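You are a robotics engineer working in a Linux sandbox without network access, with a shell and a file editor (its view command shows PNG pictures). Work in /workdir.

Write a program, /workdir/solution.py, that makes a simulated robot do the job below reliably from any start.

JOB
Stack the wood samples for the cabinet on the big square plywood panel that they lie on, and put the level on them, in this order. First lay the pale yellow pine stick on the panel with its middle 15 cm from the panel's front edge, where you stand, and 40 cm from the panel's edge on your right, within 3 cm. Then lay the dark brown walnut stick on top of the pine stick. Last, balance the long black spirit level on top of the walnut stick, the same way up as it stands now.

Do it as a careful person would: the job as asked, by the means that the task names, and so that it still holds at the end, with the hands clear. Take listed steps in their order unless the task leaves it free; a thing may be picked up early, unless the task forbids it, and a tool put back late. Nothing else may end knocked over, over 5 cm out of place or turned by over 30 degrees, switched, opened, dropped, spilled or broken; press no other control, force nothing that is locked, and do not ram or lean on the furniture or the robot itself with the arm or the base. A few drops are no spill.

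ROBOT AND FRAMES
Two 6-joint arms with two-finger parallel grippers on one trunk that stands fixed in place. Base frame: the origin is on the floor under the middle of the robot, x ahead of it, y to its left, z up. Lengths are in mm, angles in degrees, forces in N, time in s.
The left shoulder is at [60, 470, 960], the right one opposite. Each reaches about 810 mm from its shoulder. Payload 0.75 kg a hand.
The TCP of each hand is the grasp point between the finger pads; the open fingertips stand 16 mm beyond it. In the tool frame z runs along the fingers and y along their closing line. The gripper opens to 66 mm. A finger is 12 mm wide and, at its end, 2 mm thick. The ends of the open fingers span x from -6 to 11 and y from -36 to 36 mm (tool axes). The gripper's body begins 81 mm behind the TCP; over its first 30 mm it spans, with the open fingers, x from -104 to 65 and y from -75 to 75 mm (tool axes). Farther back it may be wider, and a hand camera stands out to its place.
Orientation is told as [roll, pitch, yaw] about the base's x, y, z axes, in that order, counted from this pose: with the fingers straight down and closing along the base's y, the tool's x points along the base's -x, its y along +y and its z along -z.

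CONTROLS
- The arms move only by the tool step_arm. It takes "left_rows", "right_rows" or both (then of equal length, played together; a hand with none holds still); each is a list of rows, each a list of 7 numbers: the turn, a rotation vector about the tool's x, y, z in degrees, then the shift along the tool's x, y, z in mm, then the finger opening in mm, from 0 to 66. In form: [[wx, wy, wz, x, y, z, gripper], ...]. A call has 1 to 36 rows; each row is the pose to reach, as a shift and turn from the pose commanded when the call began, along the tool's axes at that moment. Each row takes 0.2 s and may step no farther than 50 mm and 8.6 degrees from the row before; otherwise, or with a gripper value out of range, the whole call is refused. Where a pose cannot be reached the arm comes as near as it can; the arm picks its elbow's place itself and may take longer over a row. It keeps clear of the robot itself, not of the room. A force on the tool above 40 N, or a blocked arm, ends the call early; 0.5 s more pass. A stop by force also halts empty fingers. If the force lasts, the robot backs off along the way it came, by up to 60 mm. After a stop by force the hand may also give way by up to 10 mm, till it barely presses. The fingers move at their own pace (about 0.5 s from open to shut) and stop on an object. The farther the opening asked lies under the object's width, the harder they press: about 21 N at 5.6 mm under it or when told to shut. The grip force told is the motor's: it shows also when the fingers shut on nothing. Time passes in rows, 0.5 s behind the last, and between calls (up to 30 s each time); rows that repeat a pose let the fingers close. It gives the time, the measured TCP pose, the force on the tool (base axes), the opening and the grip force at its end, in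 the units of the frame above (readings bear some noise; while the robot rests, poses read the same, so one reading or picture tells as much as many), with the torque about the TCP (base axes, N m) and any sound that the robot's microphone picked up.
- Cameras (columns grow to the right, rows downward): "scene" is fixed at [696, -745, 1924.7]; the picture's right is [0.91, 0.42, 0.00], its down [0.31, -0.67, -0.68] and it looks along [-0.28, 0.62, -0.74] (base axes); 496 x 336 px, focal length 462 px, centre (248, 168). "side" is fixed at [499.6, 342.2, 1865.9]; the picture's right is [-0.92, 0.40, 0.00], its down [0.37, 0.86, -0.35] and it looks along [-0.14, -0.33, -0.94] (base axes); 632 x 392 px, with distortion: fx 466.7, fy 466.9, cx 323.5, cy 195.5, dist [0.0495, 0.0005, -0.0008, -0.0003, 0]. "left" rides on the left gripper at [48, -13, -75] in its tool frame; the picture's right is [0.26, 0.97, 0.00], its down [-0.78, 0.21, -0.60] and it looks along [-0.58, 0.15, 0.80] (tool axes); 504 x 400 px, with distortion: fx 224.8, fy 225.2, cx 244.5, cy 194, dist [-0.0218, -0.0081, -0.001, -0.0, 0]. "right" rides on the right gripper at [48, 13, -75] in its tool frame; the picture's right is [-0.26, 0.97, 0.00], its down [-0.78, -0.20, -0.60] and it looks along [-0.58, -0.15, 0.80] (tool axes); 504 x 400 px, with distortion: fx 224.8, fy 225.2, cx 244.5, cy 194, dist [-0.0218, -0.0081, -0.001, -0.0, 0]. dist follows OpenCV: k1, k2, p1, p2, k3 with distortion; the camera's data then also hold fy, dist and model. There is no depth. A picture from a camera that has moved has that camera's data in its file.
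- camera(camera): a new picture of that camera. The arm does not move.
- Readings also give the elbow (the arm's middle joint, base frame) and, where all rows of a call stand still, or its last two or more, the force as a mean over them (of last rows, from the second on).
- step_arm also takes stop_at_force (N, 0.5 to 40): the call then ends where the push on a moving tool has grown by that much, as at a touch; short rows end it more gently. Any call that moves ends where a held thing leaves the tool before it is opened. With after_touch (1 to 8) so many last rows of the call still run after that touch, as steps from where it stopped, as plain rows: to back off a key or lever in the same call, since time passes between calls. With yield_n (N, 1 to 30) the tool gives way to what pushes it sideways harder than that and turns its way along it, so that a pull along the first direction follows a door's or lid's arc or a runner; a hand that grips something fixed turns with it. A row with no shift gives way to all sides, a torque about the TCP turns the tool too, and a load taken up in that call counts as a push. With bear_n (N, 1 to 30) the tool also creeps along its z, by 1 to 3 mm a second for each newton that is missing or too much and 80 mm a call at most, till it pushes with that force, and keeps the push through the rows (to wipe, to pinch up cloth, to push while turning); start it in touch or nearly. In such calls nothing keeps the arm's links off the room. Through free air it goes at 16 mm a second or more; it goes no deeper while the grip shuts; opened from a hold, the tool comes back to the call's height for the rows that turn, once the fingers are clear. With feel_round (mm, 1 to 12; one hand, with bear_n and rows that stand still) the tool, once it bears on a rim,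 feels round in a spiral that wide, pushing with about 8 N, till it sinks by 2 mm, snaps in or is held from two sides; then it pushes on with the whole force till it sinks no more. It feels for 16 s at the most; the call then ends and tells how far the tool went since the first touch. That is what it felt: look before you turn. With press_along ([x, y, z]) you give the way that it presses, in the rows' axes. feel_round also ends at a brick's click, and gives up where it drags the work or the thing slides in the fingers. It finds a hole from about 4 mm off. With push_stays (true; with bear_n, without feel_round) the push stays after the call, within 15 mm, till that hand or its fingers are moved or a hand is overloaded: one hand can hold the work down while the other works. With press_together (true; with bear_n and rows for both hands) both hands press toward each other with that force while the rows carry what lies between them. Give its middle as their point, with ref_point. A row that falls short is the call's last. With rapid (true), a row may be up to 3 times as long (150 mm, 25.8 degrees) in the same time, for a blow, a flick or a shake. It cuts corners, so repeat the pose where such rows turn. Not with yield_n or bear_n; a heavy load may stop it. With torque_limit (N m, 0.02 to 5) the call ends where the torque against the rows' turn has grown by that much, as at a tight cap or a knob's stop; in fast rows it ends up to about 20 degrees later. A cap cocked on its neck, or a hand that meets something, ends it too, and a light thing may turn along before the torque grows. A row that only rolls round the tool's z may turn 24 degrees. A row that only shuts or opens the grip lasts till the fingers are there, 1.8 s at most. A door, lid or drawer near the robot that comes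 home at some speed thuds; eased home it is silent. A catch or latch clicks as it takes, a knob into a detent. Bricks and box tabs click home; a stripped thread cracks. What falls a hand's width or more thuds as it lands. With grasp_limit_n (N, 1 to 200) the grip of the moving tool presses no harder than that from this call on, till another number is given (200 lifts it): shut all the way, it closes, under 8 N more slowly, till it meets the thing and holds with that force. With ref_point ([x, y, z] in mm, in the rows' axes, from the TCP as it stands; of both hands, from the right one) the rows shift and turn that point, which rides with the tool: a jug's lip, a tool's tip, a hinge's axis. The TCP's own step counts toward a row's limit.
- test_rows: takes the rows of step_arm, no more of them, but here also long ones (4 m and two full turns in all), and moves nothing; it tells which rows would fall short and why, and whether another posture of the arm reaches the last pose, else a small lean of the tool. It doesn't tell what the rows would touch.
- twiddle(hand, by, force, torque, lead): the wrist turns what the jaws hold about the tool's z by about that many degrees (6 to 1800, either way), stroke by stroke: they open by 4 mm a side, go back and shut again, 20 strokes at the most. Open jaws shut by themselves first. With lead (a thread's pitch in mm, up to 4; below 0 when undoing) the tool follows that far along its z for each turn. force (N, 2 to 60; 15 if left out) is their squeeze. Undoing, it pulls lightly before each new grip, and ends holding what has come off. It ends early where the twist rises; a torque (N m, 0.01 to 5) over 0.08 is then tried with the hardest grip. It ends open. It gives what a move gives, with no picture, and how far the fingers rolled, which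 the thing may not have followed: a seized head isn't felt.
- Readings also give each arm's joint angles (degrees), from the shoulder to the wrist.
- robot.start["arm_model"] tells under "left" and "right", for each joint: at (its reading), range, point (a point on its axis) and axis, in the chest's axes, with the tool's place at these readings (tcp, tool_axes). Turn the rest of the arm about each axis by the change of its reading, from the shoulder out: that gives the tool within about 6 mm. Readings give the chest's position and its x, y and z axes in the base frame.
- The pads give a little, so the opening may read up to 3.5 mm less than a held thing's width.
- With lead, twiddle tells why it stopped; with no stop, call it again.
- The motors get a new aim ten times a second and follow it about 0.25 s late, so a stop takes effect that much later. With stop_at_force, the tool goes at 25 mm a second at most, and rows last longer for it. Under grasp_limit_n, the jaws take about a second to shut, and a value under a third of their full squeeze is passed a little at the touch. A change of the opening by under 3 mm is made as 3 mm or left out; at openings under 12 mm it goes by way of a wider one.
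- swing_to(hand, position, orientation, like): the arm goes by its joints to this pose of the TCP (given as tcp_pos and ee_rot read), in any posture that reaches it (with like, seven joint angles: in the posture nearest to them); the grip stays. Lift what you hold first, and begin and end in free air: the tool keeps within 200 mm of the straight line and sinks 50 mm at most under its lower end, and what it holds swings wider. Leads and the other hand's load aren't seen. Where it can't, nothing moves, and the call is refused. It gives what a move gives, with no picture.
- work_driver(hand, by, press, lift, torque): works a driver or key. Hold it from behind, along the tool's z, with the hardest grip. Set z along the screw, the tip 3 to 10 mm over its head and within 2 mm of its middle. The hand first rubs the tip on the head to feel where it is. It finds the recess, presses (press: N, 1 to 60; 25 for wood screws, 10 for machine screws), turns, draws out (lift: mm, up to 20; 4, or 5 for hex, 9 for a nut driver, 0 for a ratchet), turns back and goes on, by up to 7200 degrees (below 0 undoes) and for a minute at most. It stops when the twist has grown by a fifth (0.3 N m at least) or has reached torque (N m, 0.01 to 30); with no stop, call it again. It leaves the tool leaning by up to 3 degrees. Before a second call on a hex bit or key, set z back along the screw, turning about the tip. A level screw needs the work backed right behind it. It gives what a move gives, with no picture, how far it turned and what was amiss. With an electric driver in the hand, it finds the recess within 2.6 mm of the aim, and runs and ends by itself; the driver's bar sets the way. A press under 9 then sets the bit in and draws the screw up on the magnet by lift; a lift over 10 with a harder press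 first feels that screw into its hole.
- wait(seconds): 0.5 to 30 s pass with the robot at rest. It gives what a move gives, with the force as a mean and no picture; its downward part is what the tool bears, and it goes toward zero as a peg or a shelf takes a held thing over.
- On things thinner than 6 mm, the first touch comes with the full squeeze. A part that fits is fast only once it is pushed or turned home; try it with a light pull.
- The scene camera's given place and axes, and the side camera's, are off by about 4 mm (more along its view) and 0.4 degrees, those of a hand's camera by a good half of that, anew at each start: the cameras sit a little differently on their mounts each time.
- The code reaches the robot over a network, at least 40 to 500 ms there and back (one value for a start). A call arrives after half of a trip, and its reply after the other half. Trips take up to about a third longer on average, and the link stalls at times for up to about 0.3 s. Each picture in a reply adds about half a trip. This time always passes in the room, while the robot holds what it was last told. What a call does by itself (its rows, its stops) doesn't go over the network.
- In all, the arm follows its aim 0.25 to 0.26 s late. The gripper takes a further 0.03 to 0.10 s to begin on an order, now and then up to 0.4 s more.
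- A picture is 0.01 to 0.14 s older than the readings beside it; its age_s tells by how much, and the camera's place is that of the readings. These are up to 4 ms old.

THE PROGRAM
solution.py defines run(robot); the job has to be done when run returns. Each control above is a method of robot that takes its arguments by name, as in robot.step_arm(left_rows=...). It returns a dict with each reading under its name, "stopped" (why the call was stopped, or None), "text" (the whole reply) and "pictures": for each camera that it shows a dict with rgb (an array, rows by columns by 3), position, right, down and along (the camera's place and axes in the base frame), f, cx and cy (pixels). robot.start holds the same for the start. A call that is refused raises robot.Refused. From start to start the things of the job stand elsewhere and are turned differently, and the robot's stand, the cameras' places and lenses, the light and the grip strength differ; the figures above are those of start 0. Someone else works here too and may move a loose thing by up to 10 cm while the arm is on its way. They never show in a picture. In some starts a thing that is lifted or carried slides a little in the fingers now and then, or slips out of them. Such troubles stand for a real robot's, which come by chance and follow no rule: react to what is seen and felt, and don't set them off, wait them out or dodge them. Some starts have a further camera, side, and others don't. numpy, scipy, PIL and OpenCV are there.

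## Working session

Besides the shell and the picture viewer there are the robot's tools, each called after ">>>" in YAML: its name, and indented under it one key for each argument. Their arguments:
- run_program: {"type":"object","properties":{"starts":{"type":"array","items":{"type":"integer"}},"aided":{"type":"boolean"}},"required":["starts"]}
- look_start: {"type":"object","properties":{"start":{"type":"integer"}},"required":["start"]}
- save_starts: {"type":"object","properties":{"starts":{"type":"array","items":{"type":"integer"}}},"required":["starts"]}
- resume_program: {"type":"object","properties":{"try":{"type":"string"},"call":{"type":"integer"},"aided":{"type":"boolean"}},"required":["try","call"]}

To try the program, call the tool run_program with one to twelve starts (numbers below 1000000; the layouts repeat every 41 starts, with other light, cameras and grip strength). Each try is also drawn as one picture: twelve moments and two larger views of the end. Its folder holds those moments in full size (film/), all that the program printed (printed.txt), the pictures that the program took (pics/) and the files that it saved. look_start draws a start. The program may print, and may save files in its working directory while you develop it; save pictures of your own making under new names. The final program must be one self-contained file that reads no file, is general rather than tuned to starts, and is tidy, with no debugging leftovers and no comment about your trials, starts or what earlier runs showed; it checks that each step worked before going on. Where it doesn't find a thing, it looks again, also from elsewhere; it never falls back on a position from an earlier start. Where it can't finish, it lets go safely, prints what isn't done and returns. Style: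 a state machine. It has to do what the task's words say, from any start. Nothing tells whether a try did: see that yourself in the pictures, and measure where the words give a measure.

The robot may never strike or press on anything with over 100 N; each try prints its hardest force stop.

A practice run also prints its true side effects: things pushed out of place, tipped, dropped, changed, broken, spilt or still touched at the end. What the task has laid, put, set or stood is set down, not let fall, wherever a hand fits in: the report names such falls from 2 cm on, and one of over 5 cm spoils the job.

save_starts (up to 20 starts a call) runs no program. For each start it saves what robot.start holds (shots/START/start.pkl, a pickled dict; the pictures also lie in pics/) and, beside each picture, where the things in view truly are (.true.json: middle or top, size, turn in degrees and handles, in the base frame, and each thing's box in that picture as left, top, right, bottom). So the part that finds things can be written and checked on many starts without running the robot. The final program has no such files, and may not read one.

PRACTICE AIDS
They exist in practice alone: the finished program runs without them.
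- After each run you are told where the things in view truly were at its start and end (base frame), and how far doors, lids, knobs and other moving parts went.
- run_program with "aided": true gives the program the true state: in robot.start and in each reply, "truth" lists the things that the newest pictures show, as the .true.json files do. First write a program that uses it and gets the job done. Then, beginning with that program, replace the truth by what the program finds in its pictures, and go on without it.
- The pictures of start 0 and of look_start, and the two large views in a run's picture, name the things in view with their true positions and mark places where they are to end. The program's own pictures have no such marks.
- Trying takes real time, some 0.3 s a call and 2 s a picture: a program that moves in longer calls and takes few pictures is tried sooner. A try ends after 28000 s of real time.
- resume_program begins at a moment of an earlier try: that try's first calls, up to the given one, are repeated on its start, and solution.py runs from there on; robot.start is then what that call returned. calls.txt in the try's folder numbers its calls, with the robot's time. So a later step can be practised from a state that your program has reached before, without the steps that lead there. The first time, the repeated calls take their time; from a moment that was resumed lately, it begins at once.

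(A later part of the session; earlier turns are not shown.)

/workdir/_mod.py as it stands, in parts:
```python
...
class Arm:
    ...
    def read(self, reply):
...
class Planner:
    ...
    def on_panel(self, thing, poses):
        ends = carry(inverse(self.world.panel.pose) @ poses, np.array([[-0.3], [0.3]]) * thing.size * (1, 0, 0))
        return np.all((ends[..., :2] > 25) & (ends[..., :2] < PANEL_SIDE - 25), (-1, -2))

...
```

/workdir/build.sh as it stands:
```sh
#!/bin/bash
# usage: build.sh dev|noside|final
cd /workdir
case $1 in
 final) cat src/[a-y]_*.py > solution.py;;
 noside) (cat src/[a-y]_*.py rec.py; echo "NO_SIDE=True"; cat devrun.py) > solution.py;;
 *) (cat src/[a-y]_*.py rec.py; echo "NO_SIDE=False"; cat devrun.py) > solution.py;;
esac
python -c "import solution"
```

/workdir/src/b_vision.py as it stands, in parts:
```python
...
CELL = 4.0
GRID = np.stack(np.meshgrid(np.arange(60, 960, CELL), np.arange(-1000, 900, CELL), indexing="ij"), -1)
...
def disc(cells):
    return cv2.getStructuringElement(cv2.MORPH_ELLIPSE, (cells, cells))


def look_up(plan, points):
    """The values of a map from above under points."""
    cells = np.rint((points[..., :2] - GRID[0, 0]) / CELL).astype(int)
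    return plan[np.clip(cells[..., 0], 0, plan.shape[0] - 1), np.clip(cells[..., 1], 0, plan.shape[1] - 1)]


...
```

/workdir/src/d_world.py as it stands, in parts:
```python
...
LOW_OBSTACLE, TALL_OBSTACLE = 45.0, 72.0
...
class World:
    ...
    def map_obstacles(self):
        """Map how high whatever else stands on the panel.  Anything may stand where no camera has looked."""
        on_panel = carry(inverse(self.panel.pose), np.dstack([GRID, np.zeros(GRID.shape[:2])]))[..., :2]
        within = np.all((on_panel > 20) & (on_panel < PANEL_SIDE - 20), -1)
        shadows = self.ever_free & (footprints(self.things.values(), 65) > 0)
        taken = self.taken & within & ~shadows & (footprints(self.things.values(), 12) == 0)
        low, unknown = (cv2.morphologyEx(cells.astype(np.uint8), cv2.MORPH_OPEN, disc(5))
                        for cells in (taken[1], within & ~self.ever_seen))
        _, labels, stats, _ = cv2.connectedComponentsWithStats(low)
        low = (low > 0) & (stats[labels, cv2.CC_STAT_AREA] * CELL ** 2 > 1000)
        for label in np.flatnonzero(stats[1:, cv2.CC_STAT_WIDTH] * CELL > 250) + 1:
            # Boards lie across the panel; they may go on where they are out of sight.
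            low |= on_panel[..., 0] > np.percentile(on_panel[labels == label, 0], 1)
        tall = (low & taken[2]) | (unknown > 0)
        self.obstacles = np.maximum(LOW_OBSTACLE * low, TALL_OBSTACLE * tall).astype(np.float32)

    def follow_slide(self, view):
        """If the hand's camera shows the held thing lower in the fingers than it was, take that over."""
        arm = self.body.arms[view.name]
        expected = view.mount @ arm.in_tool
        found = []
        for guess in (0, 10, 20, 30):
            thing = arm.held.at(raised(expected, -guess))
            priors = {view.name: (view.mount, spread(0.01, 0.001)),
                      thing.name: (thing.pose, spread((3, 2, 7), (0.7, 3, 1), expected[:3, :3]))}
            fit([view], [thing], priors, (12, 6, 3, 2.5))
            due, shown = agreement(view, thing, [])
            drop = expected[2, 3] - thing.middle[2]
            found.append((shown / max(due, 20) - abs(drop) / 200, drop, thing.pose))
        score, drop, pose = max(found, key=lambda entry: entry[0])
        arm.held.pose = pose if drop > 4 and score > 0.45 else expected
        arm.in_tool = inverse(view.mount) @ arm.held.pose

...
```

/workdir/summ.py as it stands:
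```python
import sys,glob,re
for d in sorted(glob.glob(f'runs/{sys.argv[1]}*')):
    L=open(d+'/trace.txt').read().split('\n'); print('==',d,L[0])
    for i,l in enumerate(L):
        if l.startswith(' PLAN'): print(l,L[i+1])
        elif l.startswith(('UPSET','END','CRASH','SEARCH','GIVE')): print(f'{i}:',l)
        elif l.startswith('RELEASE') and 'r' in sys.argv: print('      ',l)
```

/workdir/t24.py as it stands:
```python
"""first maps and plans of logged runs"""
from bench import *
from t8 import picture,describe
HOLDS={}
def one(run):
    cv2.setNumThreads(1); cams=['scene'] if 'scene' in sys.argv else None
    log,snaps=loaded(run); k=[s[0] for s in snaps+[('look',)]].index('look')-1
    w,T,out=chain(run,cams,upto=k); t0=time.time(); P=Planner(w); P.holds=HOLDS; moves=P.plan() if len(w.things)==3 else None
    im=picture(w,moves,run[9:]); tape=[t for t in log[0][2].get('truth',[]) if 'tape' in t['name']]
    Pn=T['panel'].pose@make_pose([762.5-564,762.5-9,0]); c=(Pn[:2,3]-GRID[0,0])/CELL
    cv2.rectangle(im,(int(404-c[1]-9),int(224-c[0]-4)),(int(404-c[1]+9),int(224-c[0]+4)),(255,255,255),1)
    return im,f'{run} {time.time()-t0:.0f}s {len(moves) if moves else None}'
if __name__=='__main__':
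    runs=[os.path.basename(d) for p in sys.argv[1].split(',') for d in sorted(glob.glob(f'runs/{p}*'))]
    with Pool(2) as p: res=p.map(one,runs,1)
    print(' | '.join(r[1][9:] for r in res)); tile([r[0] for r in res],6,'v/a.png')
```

View /workdir/v/a.png

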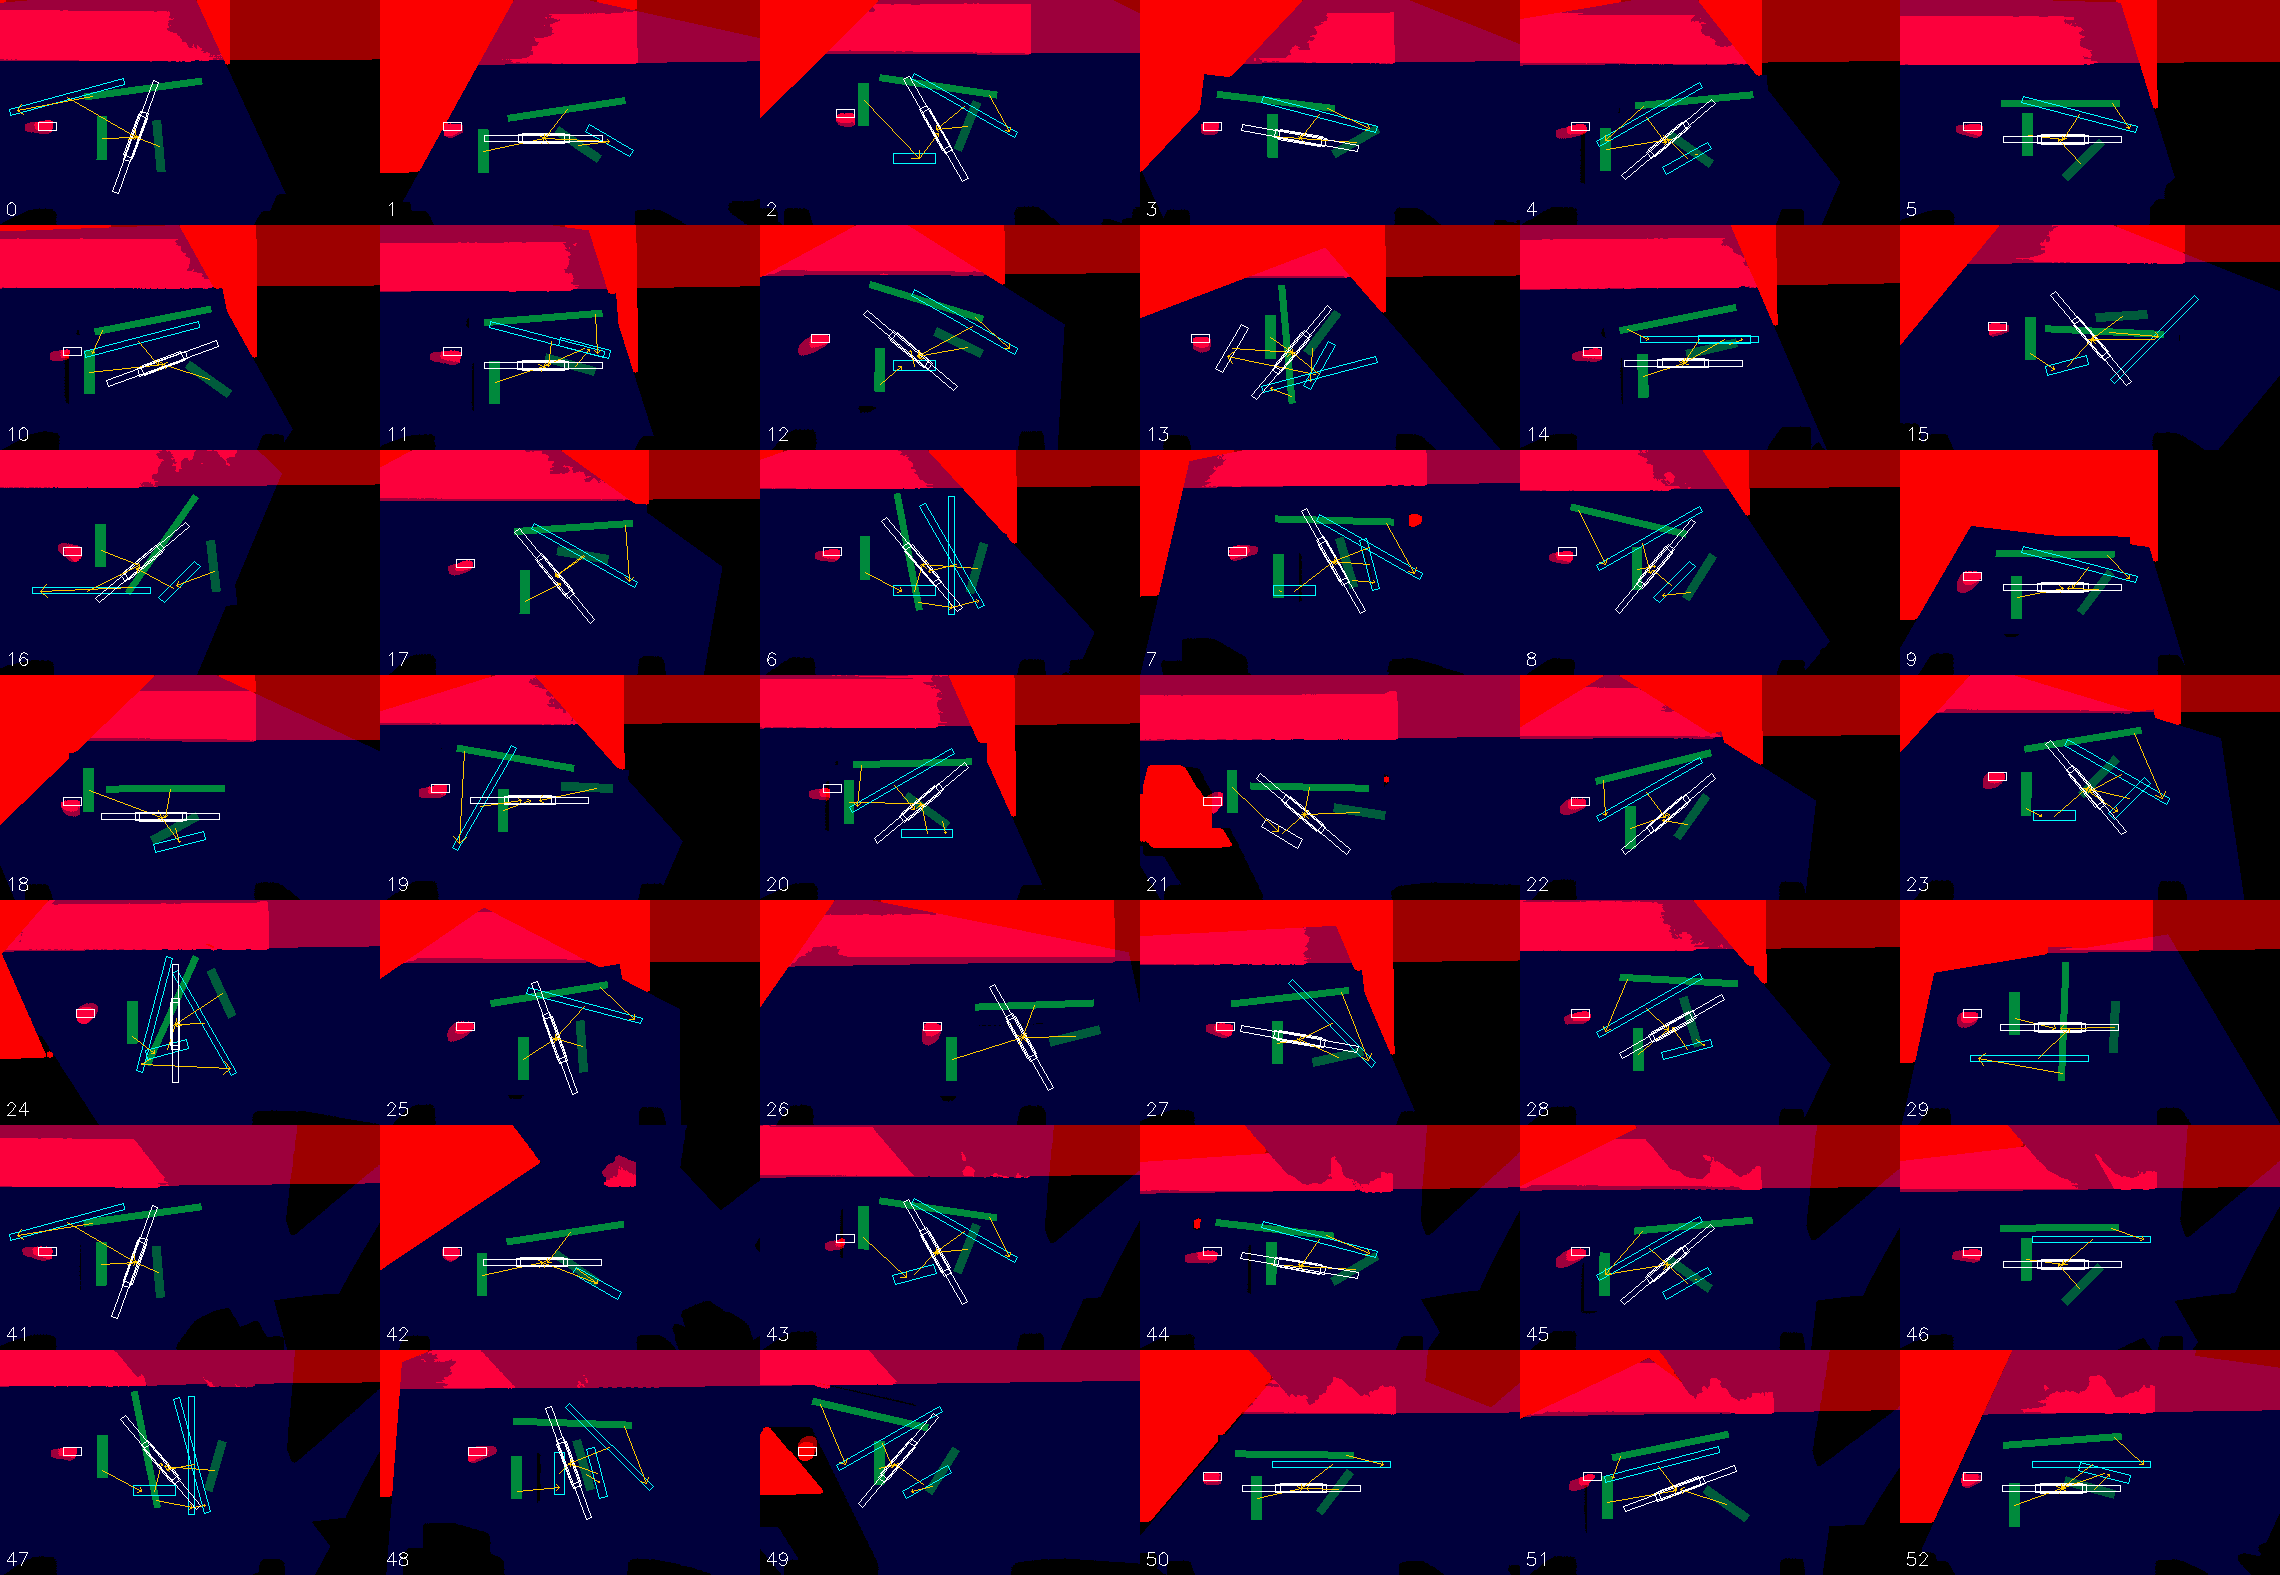

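```bash
cd /workdir && export OMP_NUM_THREADS=1 && python - <<'EOF'
p='src/d_world.py'; s=open(p).read()
old=s[s.index("        low, unknown = (cv2"):s.index("    def follow_slide")]
new='''        low, tall = np.zeros((2, *GRID.shape[:2]), bool)
        for patch in patches(taken[1]):
            low |= patch
            if np.ptp(GRID[patch][:, 1]) > 250:  # boards lie across the panel, and may go on out of sight
                low |= on_panel[..., 0] > np.percentile(on_panel[patch, 0], 1)
        for patch in patches(within & ~self.ever_seen):
            tall |= patch
        tall |= low & taken[2]
        self.obstacles = np.maximum(LOW_OBSTACLE * low, TALL_OBSTACLE * tall).astype(np.float32)

'''
s=s.replace(old,new); open(p,'w').write(s)
p='src/b_vision.py'; s=open(p).read()
s=s.replace('''def look_up(plan, points):''','''def patches(cells):
    """The connected parts of a map from above, without specks and slivers."""
    count, labels = cv2.connectedComponents(cv2.morphologyEx(cells.astype(np.uint8), cv2.MORPH_OPEN, disc(5)))
    return [labels == label for label in range(1, count) if np.sum(labels == label) * CELL ** 2 > 1000]


def look_up(plan, points):''')
open(p,'w').write(s)
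EOF
python t24.py 012,013 && ./build.sh noside
```

```text
18 2s 4 | 19 1s 5 | 20 1s 5 | 21 2s 4 | 22 1s 4 | 23 1s 6 | 24 8s 6 | 25 1s 4 | 26 1s 3 | 27 1s 4 | 28 1s 5 | 29 1s 5 | 41 1s 4 | 42 1s 4 | 43 1s 5 | 44 1s 4 | 45 1s 5 | 46 1s 4 | 47 2s 6 | 48 1s 6 | 49 1s 5 | 50 1s 4 | 51 1s 4 | 52 1s 5
```

>>> run_program:
  starts: [53,54,55,56,57,58,59,60,61,62,63,64]
  aided: true

```text
start 53: the program ran to its end; ended at 207 s after 156 calls; force stops 0; side effects: none; picture: runs/014_start53/film.png
truly, at the start (base frame, mm): pine offcut middle [377.0, 141.0, 955.0], turned -90.0 degrees; square plywood panel middle [1064.0, 389.0, 926.0], turned -89.0 degrees; walnut offcut middle [486.0, -173.0, 947.0], turned 64.0 degrees; spirit level middle [650.0, -44.0, 955.0], turned -107.0 degrees; tape measure middle [500.0, 380.0, 965.0], turned -90.0 degrees
truly, at the end (base frame, mm): pine offcut middle [454.0, 17.0, 955.0], turned 161.0 degrees; square plywood panel middle [1064.0, 389.0, 926.0], turned -89.0 degrees; walnut offcut middle [454.0, 17.0, 993.0], turned 71.0 degrees; spirit level middle [455.0, 18.0, 1031.0], turned -109.0 degrees; tape measure middle [500.0, 380.0, 965.0], turned -90.0 degrees

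start 54: the program ran to its end; ended at 248 s after 189 calls; force stops 0; side effects: none; picture: runs/014_start54/film.png
truly, at the start (base frame, mm): pine offcut middle [517.0, 104.0, 955.0], turned -90.0 degrees; square plywood panel middle [1064.0, 389.0, 926.0], turned -89.0 degrees; walnut offcut middle [533.0, -104.0, 947.0], turned 143.0 degrees; spirit level middle [487.0, 38.0, 955.0], turned 5.0 degrees; tape measure middle [500.0, 380.0, 965.0], turned -90.0 degrees
truly, at the end (base frame, mm): pine offcut middle [455.0, 18.0, 955.0], turned -140.0 degrees; square plywood panel middle [1064.0, 389.0, 926.0], turned -89.0 degrees; walnut offcut middle [458.0, 18.0, 993.0], turned 130.0 degrees; spirit level middle [458.0, 18.0, 1031.0], turned -51.0 degrees; tape measure middle [500.0, 380.0, 965.0], turned -90.0 degrees

start 55: the program ran to its end; ended at 254 s after 183 calls; force stops 0; side effects: none; picture: runs/014_start55/film.png
truly, at the start (base frame, mm): pine offcut middle [356.0, 131.0, 955.0], turned -90.0 degrees; square plywood panel middle [1014.0, 339.0, 926.0], turned -89.0 degrees; walnut offcut middle [463.0, -145.0, 947.0], turned 103.0 degrees; spirit level middle [582.0, -12.0, 955.0], turned -79.0 degrees; tape measure middle [450.0, 330.0, 965.0], turned -90.0 degrees
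truly, at the end (base frame, mm): pine offcut middle [404.0, -34.0, 955.0], turned -180.0 degrees; square plywood panel middle [1014.0, 339.0, 926.0], turned -89.0 degrees; walnut offcut middle [405.0, -34.0, 993.0], turned 91.0 degrees; spirit level middle [406.0, -32.0, 1031.0], turned -90.0 degrees; tape measure middle [450.0, 330.0, 965.0], turned -90.0 degrees

start 56: the program ran to its end; ended at 243 s after 185 calls; force stops 0; side effects: none; picture: runs/014_start56/film.png
truly, at the start (base frame, mm): pine offcut middle [502.0, 102.0, 955.0], turned -90.0 degrees; square plywood panel middle [1114.0, 239.0, 926.0], turned -89.0 degrees; walnut offcut middle [594.0, -257.0, 947.0], turned 93.0 degrees; spirit level middle [532.0, -190.0, 955.0], turned 87.0 degrees; tape measure middle [550.0, 230.0, 965.0], turned -90.0 degrees
truly, at the end (base frame, mm): pine offcut middle [506.0, -132.0, 955.0], turned -41.0 degrees; square plywood panel middle [1114.0, 239.0, 926.0], turned -89.0 degrees; walnut offcut middle [507.0, -128.0, 993.0], turned 48.0 degrees; spirit level middle [510.0, -127.0, 1031.0], turned 48.0 degrees

start 57: the program ran to its end; ended at 674 s after 408 calls; force stops 0; side effects: none; picture: runs/014_start57/film.png
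truly, at the start (base frame, mm): pine offcut middle [574.0, 220.0, 955.0], turned -90.0 degrees; square plywood panel middle [1114.0, 339.0, 926.0], turned -89.0 degrees; walnut offcut middle [490.0, -233.0, 947.0], turned 6.0 degrees; spirit level middle [576.0, -25.0, 955.0], turned 145.0 degrees
truly, at the end (base frame, mm): pine offcut middle [503.0, -31.0, 955.0], turned 149.0 degrees; square plywood panel middle [1114.0, 339.0, 926.0], turned -89.0 degrees; walnut offcut middle [508.0, -26.0, 993.0], turned 60.0 degrees; spirit level middle [537.0, 150.0, 955.0], turned 151.0 degrees
Not done: the level does not rest on the walnut stick. The last trouble was that the level is not in the fingers.

start 58: the program ran to its end; ended at 190 s after 156 calls; force stops 0; side effects: none; picture: runs/014_start58/film.png
truly, at the start (base frame, mm): pine offcut middle [390.0, 37.0, 955.0], turned -90.0 degrees; square plywood panel middle [1064.0, 289.0, 926.0], turned -89.0 degrees; walnut offcut middle [538.0, -193.0, 947.0], turned 81.0 degrees; spirit level middle [649.0, -155.0, 955.0], turned 94.0 degrees; tape measure middle [500.0, 280.0, 965.0], turned -90.0 degrees
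truly, at the end (base frame, mm): pine offcut middle [457.0, -79.0, 955.0], turned -50.0 degrees; square plywood panel middle [1064.0, 289.0, 926.0], turned -89.0 degrees; walnut offcut middle [457.0, -78.0, 993.0], turned 40.0 degrees; spirit level middle [457.0, -76.0, 1031.0], turned 40.0 degrees

start 59: the program ran to its end; ended at 436 s after 283 calls; force stops 4, the hardest at 40 N; side effects: none; picture: runs/014_start59/film.png
truly, at the start (base frame, mm): pine offcut middle [509.0, 258.0, 955.0], turned -90.0 degrees; square plywood panel middle [1014.0, 339.0, 926.0], turned -89.0 degrees; walnut offcut middle [359.0, -87.0, 947.0], turned -61.0 degrees; spirit level middle [517.0, -49.0, 955.0], turned -89.0 degrees; tape measure middle [450.0, 330.0, 965.0], turned -90.0 degrees
truly, at the end (base frame, mm): pine offcut middle [404.0, -38.0, 955.0], turned -161.0 degrees; square plywood panel middle [1014.0, 339.0, 926.0], turned -89.0 degrees; walnut offcut middle [403.0, -37.0, 993.0], turned -70.0 degrees; spirit level middle [397.0, -35.0, 1031.0], turned -69.0 degrees; tape measure middle [450.0, 330.0, 965.0], turned -90.0 degrees

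start 60: the program ran to its end; ended at 269 s after 202 calls; force stops 0; side effects: none; picture: runs/014_start60/film.png
truly, at the start (base frame, mm): pine offcut middle [413.0, 123.0, 955.0], turned -90.0 degrees; square plywood panel middle [1064.0, 389.0, 926.0], turned -89.0 degrees; walnut offcut middle [506.0, -209.0, 947.0], turned 87.0 degrees; spirit level middle [621.0, 76.0, 955.0], turned -100.0 degrees; tape measure middle [500.0, 380.0, 965.0], turned -90.0 degrees
truly, at the end (base frame, mm): pine offcut middle [453.0, 18.0, 955.0], turned -180.0 degrees; square plywood panel middle [1064.0, 389.0, 926.0], turned -89.0 degrees; walnut offcut middle [452.0, 21.0, 993.0], turned 90.0 degrees; spirit level middle [445.0, 22.0, 1031.0], turned -93.0 degrees; tape measure middle [500.0, 380.0, 965.0], turned -90.0 degrees

start 61: the program ran to its end; ended at 309 s after 183 calls; force stops 0; side effects: none; picture: runs/014_start61/film.png
truly, at the start (base frame, mm): pine offcut middle [458.0, 251.0, 955.0], turned -90.0 degrees; square plywood panel middle [1064.0, 339.0, 926.0], turned -89.0 degrees; walnut offcut middle [425.0, -57.0, 947.0], turned -126.0 degrees; spirit level middle [612.0, 2.0, 955.0], turned -89.0 degrees; tape measure middle [500.0, 330.0, 965.0], turned -90.0 degrees
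truly, at the end (base frame, mm): pine offcut middle [458.0, -32.0, 955.0], turned -140.0 degrees; square plywood panel middle [1064.0, 339.0, 926.0], turned -89.0 degrees; walnut offcut middle [459.0, -33.0, 993.0], turned -48.0 degrees; spirit level middle [460.0, -33.0, 1031.0], turned -49.0 degrees; tape measure middle [500.0, 330.0, 965.0], turned -90.0 degrees

start 62: the program ran to its end; ended at 392 s after 272 calls; force stops 4, the hardest at 40 N; side effects: none; picture: runs/014_start62/film.png
truly, at the start (base frame, mm): pine offcut middle [496.0, 251.0, 955.0], turned -90.0 degrees; square plywood panel middle [1014.0, 339.0, 926.0], turned -89.0 degrees; walnut offcut middle [414.0, -255.0, 947.0], turned 81.0 degrees; spirit level middle [514.0, -58.0, 955.0], turned -91.0 degrees; tape measure middle [450.0, 330.0, 965.0], turned -90.0 degrees
truly, at the end (base frame, mm): pine offcut middle [408.0, -32.0, 955.0], turned -160.0 degrees; square plywood panel middle [1014.0, 339.0, 926.0], turned -89.0 degrees; walnut offcut middle [406.0, -29.0, 993.0], turned 110.0 degrees; spirit level middle [404.0, -26.0, 1031.0], turned -69.0 degrees; tape measure middle [450.0, 330.0, 965.0], turned -90.0 degrees

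start 63: the program ran to its end; ended at 246 s after 182 calls; force stops 0; side effects: none; picture: runs/014_start63/film.png
truly, at the start (base frame, mm): pine offcut middle [351.0, 169.0, 955.0], turned -90.0 degrees; square plywood panel middle [1014.0, 389.0, 926.0], turned -89.0 degrees; walnut offcut middle [394.0, -75.0, 947.0], turned -35.0 degrees; spirit level middle [591.0, 79.0, 955.0], turned -76.0 degrees; tape measure middle [450.0, 380.0, 965.0], turned -90.0 degrees
truly, at the end (base frame, mm): pine offcut middle [406.0, 16.0, 955.0], turned -140.0 degrees; square plywood panel middle [1014.0, 389.0, 926.0], turned -89.0 degrees; walnut offcut middle [407.0, 15.0, 993.0], turned -50.0 degrees; spirit level middle [408.0, 13.0, 1031.0], turned -51.0 degrees; tape measure middle [450.0, 380.0, 965.0], turned -90.0 degrees

start 64: the program ran to its end; ended at 338 s after 228 calls; force stops 0; side effects: none; picture: runs/014_start64/film.png
truly, at the start (base frame, mm): pine offcut middle [479.0, 109.0, 955.0], turned -90.0 degrees; square plywood panel middle [1114.0, 239.0, 926.0], turned -89.0 degrees; walnut offcut middle [550.0, -182.0, 947.0], turned 136.0 degrees; spirit level middle [699.0, -116.0, 955.0], turned 100.0 degrees; tape measure middle [550.0, 230.0, 965.0], turned -90.0 degrees
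truly, at the end (base frame, mm): pine offcut middle [503.0, -134.0, 955.0], turned 129.0 degrees; square plywood panel middle [1114.0, 239.0, 926.0], turned -89.0 degrees; walnut offcut middle [505.0, -130.0, 993.0], turned -141.0 degrees; spirit level middle [502.0, -131.0, 1031.0], turned 39.0 degrees
```

```bash
cd /workdir && export OMP_NUM_THREADS=1 && (python summ.py 014_start57; python summ.py 014_start59; python summ.py 014_start62; python summ.py 014_start61; python summ.py 014_start64) | cut -c1-190
```

```text
== runs/014_start57 cameras ['scene']
7: SEARCH 
 PLAN 22.9s     pine L lift s0 p34 r0 o66/66 (574,228,0)->(395,-50,-75) z86 c1.8
 PLAN 16.8s     level L drag s-206 p18 r0 o54/54 (577,-20,-35)->(535,150,-30) z0 c1.0
 PLAN 16.7s     pine R lift s0 p34 r0 o66/66 (393,-49,104)->(504,-29,59) z42 c1.5
 PLAN 8.3s     walnut R lift s-18 p34 r0 o62/62 (490,-230,6)->(503,-25,59) z87 c1.7
 PLAN 3.8s     level L lift s0 p24 r0 o54/54 (538,154,-29)->(395,50,-90) z117 c1.6
220: UPSET the left arm stopped: stopped in row 7 (left hand): the held thing left the tool; the commanded pose is now the measured one
 PLAN 1.3s     level L lift s-18 p34 r0 o54/54 (558,126,-28)->(395,50,-90) z42 c1.7
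251: UPSET the level is not in the fingers
 PLAN 1.3s     level L lift s-18 p34 r0 o54/54 (560,125,-28)->(395,50,-90) z42 c1.7
275: UPSET the level is not in the fingers
 PLAN 1.3s     level L lift s-18 p34 r0 o54/54 (560,125,-28)->(395,50,-90) z42 c1.7
300: UPSET the level is not in the fingers
 PLAN 1.2s     level L lift s-18 p34 r0 o54/54 (560,125,-28)->(395,50,-90) z42 c1.7
324: UPSET the level is not in the fingers
 PLAN 1.6s     level L lift s-18 p34 r0 o54/54 (560,125,-28)->(395,50,-90) z42 c1.7
348: UPSET the level is not in the fingers
 PLAN 1.3s     level L lift s-18 p34 r0 o54/54 (560,125,-28)->(395,50,-90) z42 c1.7
372: UPSET the level is not in the fingers
 PLAN 1.3s     level L lift s-18 p34 r0 o54/54 (560,125,-28)->(395,50,-90) z42 c1.7
396: UPSET the level is not in the fingers
 PLAN 1.2s     level L lift s-18 p34 r0 o54/54 (560,125,-28)->(395,50,-90) z42 c1.7
420: UPSET the level is not in the fingers
 PLAN 1.2s     level L lift s-18 p34 r0 o54/54 (560,125,-28)->(395,50,-90) z42 c1.7
447: UPSET the level is not in the fingers
 PLAN 2.1s     level L lift s-18 p34 r0 o54/54 (560,125,-28)->(395,50,-90) z42 c1.7
472: UPSET the level is not in the fingers
 PLAN 2.0s     level L lift s-18 p34 r0 o54/54 (560,125,-28)->(395,50,-90) z42 c1.7
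498: UPSET the level is not in the fingers
 PLAN 1.6s     level L lift s-18 p34 r0 o54/54 (560,125,-28)->(395,50,-90) z42 c1.7
523: UPSET the level is not in the fingers
 PLAN 1.5s     level L lift s-18 p34 r0 o54/54 (560,125,-28)->(395,50,-90) z42 c1.7
549: UPSET the level is not in the fingers
 PLAN 1.4s     level L lift s-18 p34 r0 o54/54 (560,125,-28)->(395,50,-90) z42 c1.7
576: UPSET the level is not in the fingers
585: GIVE_UP 
586: END moves 19 upsets 15
== runs/014_start59 cameras ['scene']
7: SEARCH 
 PLAN 4.8s     walnut R drag s-18 p0 r0 o62/62 (365,-91,119)->(325,-200,119) z0 c0.9
47: UPSET a move of the right arm was refused: row 1 steps farther than a row can; nothing moved
 PLAN 1.5s     pine L lift s0 p24 r0 o66/66 (512,254,0)->(410,-35,-70) z86 c2.2
 PLAN 1.1s     walnut R lift s0 p24 r0 o62/62 (324,-202,120)->(409,-42,109) z87 c1.5
 PLAN 1.0s     level R lift s-36 p34 r0 o54/54 (522,-53,91)->(409,-40,110) z118 c2.4
169: UPSET the right arm stopped: stopped in row 3 (right hand): the force on the tool passed its limit at 40 N (the readings are from after the stop); the commanded pose is now the measured
 PLAN 0.6s     level R lift s-36 p34 r0 o54/54 (523,-52,91)->(409,-40,110) z118 c2.4
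213: UPSET the right arm stopped: stopped in row 3 (right hand): the force on the tool passed its limit at 40 N (the readings are from after the stop); the commanded pose is now the measured
 PLAN 0.9s     level R lift s-36 p34 r0 o54/54 (522,-51,91)->(409,-40,110) z118 c2.4
260: UPSET the right arm stopped: stopped in row 3 (right hand): the force on the tool passed its limit at 40 N (the readings are from after the stop); the commanded pose is now the measured
 PLAN 0.7s     level R lift s-36 p34 r0 o54/54 (522,-51,92)->(409,-40,110) z118 c2.4
304: UPSET the right arm stopped: stopped in row 3 (right hand): the force on the tool passed its limit at 40 N (the readings are from after the stop); the commanded pose is now the measured
 PLAN 0.8s     level R lift s-36 p34 r0 o54/54 (522,-52,93)->(409,-40,110) z118 c2.4
379: END moves 8 upsets 5
== runs/014_start62 cameras ['scene']
7: SEARCH 
 PLAN 1.2s     pine L lift s18 p24 r0 o66/66 (490,258,0)->(398,-24,-70) z87 c2.0
 PLAN 1.1s     walnut R lift s0 p34 r0 o62/62 (407,-249,80)->(401,-26,110) z88 c1.6
 PLAN 1.1s     level R lift s-36 p34 r0 o54/54 (507,-52,88)->(400,-23,109) z118 c2.3
128: UPSET the right arm stopped: stopped in row 2 (right hand): the force on the tool passed its limit at 40 N (the readings are from after the stop); the commanded pose is now the measured
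 PLAN 0.7s     level R lift s-36 p34 r0 o54/54 (509,-50,88)->(400,-23,109) z118 c2.3
171: UPSET the right arm stopped: stopped in row 8 (right hand): the held thing left the tool; the commanded pose is now the measured one
 PLAN 0.8s     level R lift s-36 p34 r0 o54/54 (507,-54,89)->(400,-23,109) z118 c2.3
203: UPSET the right arm stopped: stopped in row 3 (right hand): the force on the tool passed its limit at 40 N (the readings are from after the stop); the commanded pose is now the measured
 PLAN 0.6s     level R lift s-36 p34 r0 o54/54 (507,-53,89)->(400,-23,109) z118 c2.3
245: UPSET the right arm stopped: stopped in row 2 (right hand): the force on the tool passed its limit at 40 N (the readings are from after the stop); the commanded pose is now the measured
 PLAN 0.7s     level R lift s-36 p34 r0 o54/54 (506,-52,89)->(400,-23,109) z118 c2.3
288: UPSET the right arm stopped: stopped in row 2 (right hand): the force on the tool passed its limit at 40 N (the readings are from after the stop); the commanded pose is now the measured
 PLAN 0.9s     level R lift s-36 p34 r0 o54/54 (505,-51,89)->(400,-23,109) z118 c2.3
362: END moves 8 upsets 5
== runs/014_start61 cameras ['scene']
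7: SEARCH 
 PLAN 1.7s     walnut R drag s-72 p18 r0 o62/62 (423,-45,54)->(360,100,59) z0 c1.1
 PLAN 0.8s     pine L lift s0 p34 r0 o66/66 (456,266,0)->(453,-19,-50) z72 c1.7
 PLAN 0.7s     walnut L lift s-18 p34 r0 o62/62 (359,101,-119)->(455,-20,-49) z88 c1.7
 PLAN 0.7s     level L drag s-206 p18 r14 o54/54 (610,13,-88)->(535,50,-59) z0 c1.4
 PLAN 0.7s     level L lift s-36 p34 r0 o54/54 (534,46,-60)->(457,-22,-48) z118 c1.7
243: END moves 5 upsets 0
== runs/014_start64 cameras ['scene']
7: SEARCH 
 PLAN 1.1s     pine L drag s-55 p18 r0 o66/66 (476,107,0)->(395,0,-90) z0 c1.2
 PLAN 1.2s     walnut R drag s-72 p0 r14 o62/62 (548,-185,-43)->(535,-350,-45) z0 c1.2
 PLAN 1.0s     pine R lift s0 p24 r0 o66/66 (399,-2,89)->(502,-135,40) z42 c1.4
 PLAN 0.9s     walnut R lift s0 p24 r0 o62/62 (535,-350,-45)->(500,-136,38) z88 c1.4
 PLAN 0.8s     level R drag s-206 p0 r-41 o54/54 (698,-118,99)->(570,-250,59) z0 c2.8
 PLAN 0.7s     level R lift s0 p24 r0 o54/54 (571,-249,59)->(503,-132,39) z118 c1.4
301: END moves 6 upsets 0
```

```bash
cd /workdir && sed -n '205,254p' runs/014_start57/trace.txt | cut -c1-260; echo; sed -n '38,50p;150,172p' runs/014_start59/trace.txt | cut -c1-260
```

```text
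    level R lift s-18 p34 r0 o54/54 (395,50,89)->(507,-22,59) z118 c2.3
APPROACH 
   #147 t262 l n9 g54 [401.1, 345.5, 1107.3] [1.3, -13.1, -17.7] F [-10.7, 4.2, -6.2] w 53.8 0.1   
   #148 t264 l n9 g54 [545.8, 151.0, 1034.9] [1.8, -23.2, -30.5] F [11.8, -7.1, 7.2] w 53.8 0.0   
 LOOK[23] 0.4s [] err [-1.8  4.5  2.4 -1.6 -0.1  0.1] sd [1.2 1.3 1.0 0.5 0.4 0.3] l(538,154,955|-29.8) w(507,-22,993|59.7) p(502,-26,955|59.2)  TRUTH p(503,-31,955|239.0 t0.0) w(508,-26,993|60.0 t0.0) l(537,148,955|150.0 t0.0)
   #151 t267 l n4 g54 [541.2, 150.2, 988.3] [1.9, -21.9, -30.5] F [21.4, -14.0, 4.1] w 53.8 0.0   
   #152 t268 l n3 g54 [539.7, 150.2, 998.9] [1.5, -22.7, -30.4] F [0.3, 0.0, -8.0] w 53.8 0.1   
 LOOK[24] 0.3s [] err [-2.2  5.1  2.3 -1.7  0.1  0.2] sd [1.4 1.3 1.1 0.5 0.2 0.4] l(538,155,955|-30.0) w(507,-22,993|59.7) p(503,-27,955|59.1)  TRUTH p(503,-31,955|239.0 t0.0) w(508,-26,993|60.0 t0.0) l(537,148,955|150.0 t0.0)
GRASP 
   #154 t270 l n4 g54 [541.4, 148.4, 984.1] [1.5, -23.9, -30.7] F [17.2, -11.1, 4.6] w 53.8 0.1   
   #155 t272 l n6 g54 [539.9, 149.4, 968.2] [1.4, -23.9, -30.9] F [4.2, -3.0, 0.5] w 53.8 0.0   
   #156 t273 l n2 g54 [539.7, 149.6, 968.0] [1.5, -23.8, -30.9] F [-12.2, 8.1, -3.2] w 53.8 0.1   
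   #157 t274 l n2 g54 [540.6, 150.8, 964.1] [1.9, -23.3, -30.6] F [-8.8, 5.9, 0.0] w 53.8 0.1   
   #158 t276 l n4 g0 [540.1, 150.2, 964.1] [1.9, -23.2, -30.7] F [-17.2, 11.8, 0.3] w 23.7 33.0   
LIFT [-105.0  143.5    0.0    0.2    0.1   60.2]
   #159 t278 l n10 g0 [540.9, 149.9, 1046.7] [2.0, -22.9, -30.5] F [-1.2, 0.7, 0.1] w 0.0 25.8 stopped in row 7 (left hand): the held thing left the tool; the commanded pose is now the measured one  
UPSET the left arm stopped: stopped in row 7 (left hand): the held thing left the tool; the commanded pose is now the measured one
RECOVER [-104.7  144.3   82.6    0.1    0.5   60.5]
   #160 t280 l n4 g54 [540.8, 149.9, 1046.4] [2.0, -22.9, -30.5] F [4.7, -3.5, 4.2] w 54.1 0.1   
SURVEY 
   #161 t282 l n7 g54 [527.7, 159.2, 1105.9] [2.2, -21.4, -30.3] F [5.4, -3.6, -3.6] w 54.1 0.2   
   #162 t283 l n3 g54 [522.4, 161.7, 1125.4] [1.8, -23.2, -30.8] F [-2.5, 0.8, -9.5] w 54.1 0.0   
   #163 t286 l n8 g54 [371.7, 381.4, 1143.6] [1.0, -13.0, -15.1] F [12.3, -5.6, 8.3] w 54.1 0.1   
   #164 t288 l n8 g54 [219.0, 597.4, 1148.0] [0.8, -0.7, -0.4] F [1.7, -1.6, -7.3] w 54.1 0.1   
 SURVEY[25] 0.3s corner True goal [504.5 -29.4] l(559,127,1038|-28.7) w(507,-22,993|59.9) p(502,-27,955|59.2)  TRUTH p(503,-31,955|239.0 t0.0) w(508,-26,993|60.0 t0.0) l(537,150,955|151.0 t0.0)
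PLAN 
 PLAN 1.3s
    level L lift s-18 p34 r0 o54/54 (558,126,-28)->(395,50,-90) z42 c1.7
    level R lift s-18 p34 r0 o54/54 (395,50,89)->(507,-22,59) z118 c2.3
APPROACH 
   #166 t292 l n9 g54 [389.9, 349.1, 1140.2] [2.1, -16.9, -16.1] F [-10.3, 5.8, -7.6] w 54.1 0.1   
   #167 t294 l n9 g54 [547.6, 129.0, 1126.1] [2.7, -33.2, -30.4] F [3.9, -2.4, 8.5] w 54.1 0.1   
 LOOK[26] 0.4s [] err [-1.7  5.8  5.4 -1.7 -0.1 -0.3] sd [2.2 1.5 2.6 0.6 0.6 0.3] l(559,126,1038|-28.7) w(508,-21,993|60.1) p(502,-27,955|59.2)  TRUTH p(503,-31,955|239.0 t0.0) w(508,-26,993|60.0 t0.0) l(537,150,955|151.0 t0.0)
   #170 t297 l n4 g54 [549.2, 126.4, 1058.6] [2.6, -30.7, -29.9] F [22.2, -17.0, 8.9] w 54.1 0.0   
   #171 t298 l n4 g54 [545.5, 129.2, 1078.3] [2.3, -32.6, -29.8] F [7.2, -4.9, -4.0] w 54.1 0.0   
   #172 t299 l n2 g54 [544.4, 129.4, 1082.1] [2.1, -32.9, -29.7] F [-1.8, 1.8, -8.1] w 54.1 0.1   
 LOOK[27] 0.2s [] err [-1.5  7.9  5.0 -2.0  0.0 -0.4] sd [1.8 1.6 1.3 0.6 0.7 0.4] l(557,123,1038|-28.9) w(509,-20,993|60.1) p(503,-26,955|59.2)  TRUTH p(503,-31,955|239.0 t0.0) w(508,-26,993|60.0 t0.0) l(537,150,955|151.0 t0.0)
   #174 t301 l n2 g54 [540.9, 124.0, 1091.3] [2.2, -33.7, -29.3] F [-7.5, 6.8, -10.3] w 54.1 0.1   
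   #175 t302 l n2 g54 [540.6, 123.6, 1091.6] [2.3, -33.7, -29.8] F [-8.6, 6.0, -4.2] w 54.1 0.1   
   #176 t303 l n2 g54 [542.1, 123.1, 1087.3] [2.4, -33.2, -29.8] F [-16.8, 12.1, -8.4] w 54.1 0.0   
GRASP 
   #177 t305 l n5 g54 [543.9, 121.5, 1054.7] [2.5, -32.6, -30.2] F [6.9, -6.2, 6.5] w 54.1 0.0   
   #178 t306 l n4 g54 [543.4, 123.5, 1034.2] [2.6, -31.8, -30.4] F [12.0, -9.5, 6.1] w 54.1 0.1   
   #179 t307 l n2 g54 [545.1, 124.3, 1034.3] [2.8, -32.1, -29.8] F [16.5, -12.0, 4.9] w 54.1 0.0   
   #180 t308 l n2 g54 [543.2, 124.9, 1036.3] [2.7, -32.0, -29.7] F [5.0, -2.9, -6.7] w 54.1 0.0   
   #181 t309 l n2 g54 [542.5, 123.6, 1041.2] [2.4, -32.4, -29.8] F [0.5, 0.0, -6.6] w 54.1 0.1   
   #182 t311 l n4 g0 [541.8, 122.4, 1043.9] [2.4, -32.7, -30.1] F [9.5, -6.3, -1.1] w 0.0 25.5   
UPSET the level is not in the fingers
RECOVER 
   #183 t313 l n4 g54 [541.6, 122.6, 1044.2] [2.4, -32.7, -30.0] F [-8.0, 5.5, -4.4] w 54.1 0.0   

   #25 t46 r n3 g0 [322.1, -210.5, 952.8] [1.1, -3.4, 120.5] F [11.6, 11.5, 2.8] w 31.2 33.2   
   #26 t47 r n3 g0 [322.2, -210.5, 952.6] [0.7, -3.5, 120.5] F [9.7, 8.7, 6.9] w 31.2 32.7   
   #27 t48 r n3 g0 [322.3, -210.4, 952.7] [0.2, -3.6, 120.6] F [7.4, 7.5, 12.5] w 31.2 32.5   
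RELEASE [ 0.5  0.3 -0.5 -0.4 -0.5 -0.4]
   #28 t50 r n4 g62 [321.8, -211.0, 950.5] [0.2, -3.6, 120.5] F [5.6, 6.2, 5.0] w 62.2 0.0   
   #29 t52 r n6 g62 [320.1, -212.4, 973.1] [1.7, -3.3, 120.6] F [-0.2, -1.1, -10.4] w 62.2 0.0   
   #30 t54 r n3 g62 [321.8, -211.0, 985.9] [0.4, -3.6, 120.4] F [0.2, 0.6, -8.3] w 62.2 0.0   
SURVEY 
   #31 t56 r n7 g62 [321.9, -211.5, 1064.3] [0.3, -3.7, 120.3] F [-1.6, -1.1, -9.4] w 62.2 0.0   
   #32 t58 r n9 g62 [262.6, -415.6, 1113.7] [2.8, -2.9, 57.2] F [10.8, 2.5, 6.9] w 62.2 0.1   
UPSET a move of the right arm was refused: row 1 steps farther than a row can; nothing moved
RECOVER 
   #33 t60 r n4 g62 [262.2, -415.7, 1113.4] [2.9, -2.9, 57.2] F [9.1, 3.3, 6.0] w 62.2 0.1   
   #109 t172 r n9 g62 [204.4, -590.6, 1154.9] [3.9, 0.3, 1.1] F [-5.0, 7.1, -12.3] w 62.2 0.1   
 SURVEY[16] 0.3s corner True goal [410.2 -35.4] l(522,-53,955|91.1) w(410,-41,993|110.3) p(409,-43,955|-70.4)  TRUTH p(404,-38,955|-71.0 t0.0) w(403,-37,993|-70.0 t0.0) l(517,-49,955|-89.0 t0.0)
PLAN 
 PLAN 1.0s
    level R lift s-36 p34 r0 o54/54 (522,-53,91)->(409,-40,110) z118 c2.4
APPROACH 
   #111 t177 r n10 g54 [377.5, -308.6, 1114.8] [3.3, -19.9, 51.7] F [-12.3, -5.1, -9.1] w 54.2 0.2   
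   #112 t180 r n10 g54 [519.5, -77.5, 1049.6] [0.3, -36.7, 93.1] F [-3.5, -2.0, 2.7] w 54.2 0.0   
 LOOK[17] 0.5s [] err [ 5.4 -2.2 -5.7 -2.8 -0.4 -2.1] sd [0.8 1.6 0.9 0.3 0.3 0.2] l(523,-53,955|91.3) w(410,-41,993|110.5) p(409,-44,955|-70.2)  TRUTH p(404,-38,955|-71.0 t0.0) w(403,-37,993|-70.0 t0.0) l(517,-49,955|-89.0 t0.0)
   #115 t183 r n4 g54 [518.2, -85.2, 986.2] [3.0, -36.0, 92.0] F [29.8, 17.8, 4.6] w 54.2 0.1   
   #116 t184 r n4 g54 [517.7, -87.2, 1008.6] [0.7, -36.9, 92.9] F [18.8, 10.1, 0.1] w 54.2 0.0   
 LOOK[18] 0.2s [] err [ 5.0 -2.7 -6.0 -3.0 -0.2 -1.8] sd [1.2 1.9 1.1 0.3 0.4 0.3] l(523,-53,955|90.8) w(410,-41,993|110.5) p(409,-43,955|-70.5)  TRUTH p(404,-38,955|-71.0 t0.0) w(403,-37,993|-70.0 t0.0) l(517,-49,955|-89.0 t0.0)
GRASP 
   #118 t186 r n4 g54 [519.6, -87.1, 986.0] [0.1, -37.0, 92.5] F [21.1, 11.6, 2.2] w 54.2 0.1   
   #119 t188 r n5 g54 [519.7, -86.8, 974.2] [-0.3, -37.2, 92.6] F [23.3, 12.0, 4.1] w 54.2 0.0   
   #120 t189 r n2 g54 [518.3, -85.7, 972.1] [0.1, -37.4, 92.3] F [22.4, 13.0, 3.9] w 54.2 0.2   
   #121 t191 r n4 g0 [517.9, -85.9, 972.1] [0.1, -37.4, 92.4] F [-3.2, -2.5, -1.1] w 23.8 32.8   
LIFT [ -50.5 -101.5  -76.4   -0.0    0.0  -19.8]
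   #122 t194 r n10 g0 [505.8, -94.2, 1073.1] [2.2, -36.1, 91.3] F [6.2, 3.0, -9.6] w 23.8 32.9   
   #123 t196 r n3 g0 [501.8, -96.1, 1096.4] [-0.3, -37.4, 92.7] F [-3.0, -1.7, -3.1] w 23.8 32.5 stopped in row 3 (right hand): the force on the tool passed its limit at 40 N (the readings are from after the stop); the commanded pose is now the measured one  
UPSET the right arm stopped: stopped in row 3 (right hand): the force on the tool passed its limit at 40 N (the readings are from after the stop); the commanded pose is now the measured one
RECOVER [-54.4 -82.8  47.9  -0.4   0.1 -19.7]
   #124 t199 r n12 g0 [517.2, -86.4, 999.3] [-0.4, -37.2, 93.4] F [5.2, 3.8, 3.0] w 23.8 32.7   
```

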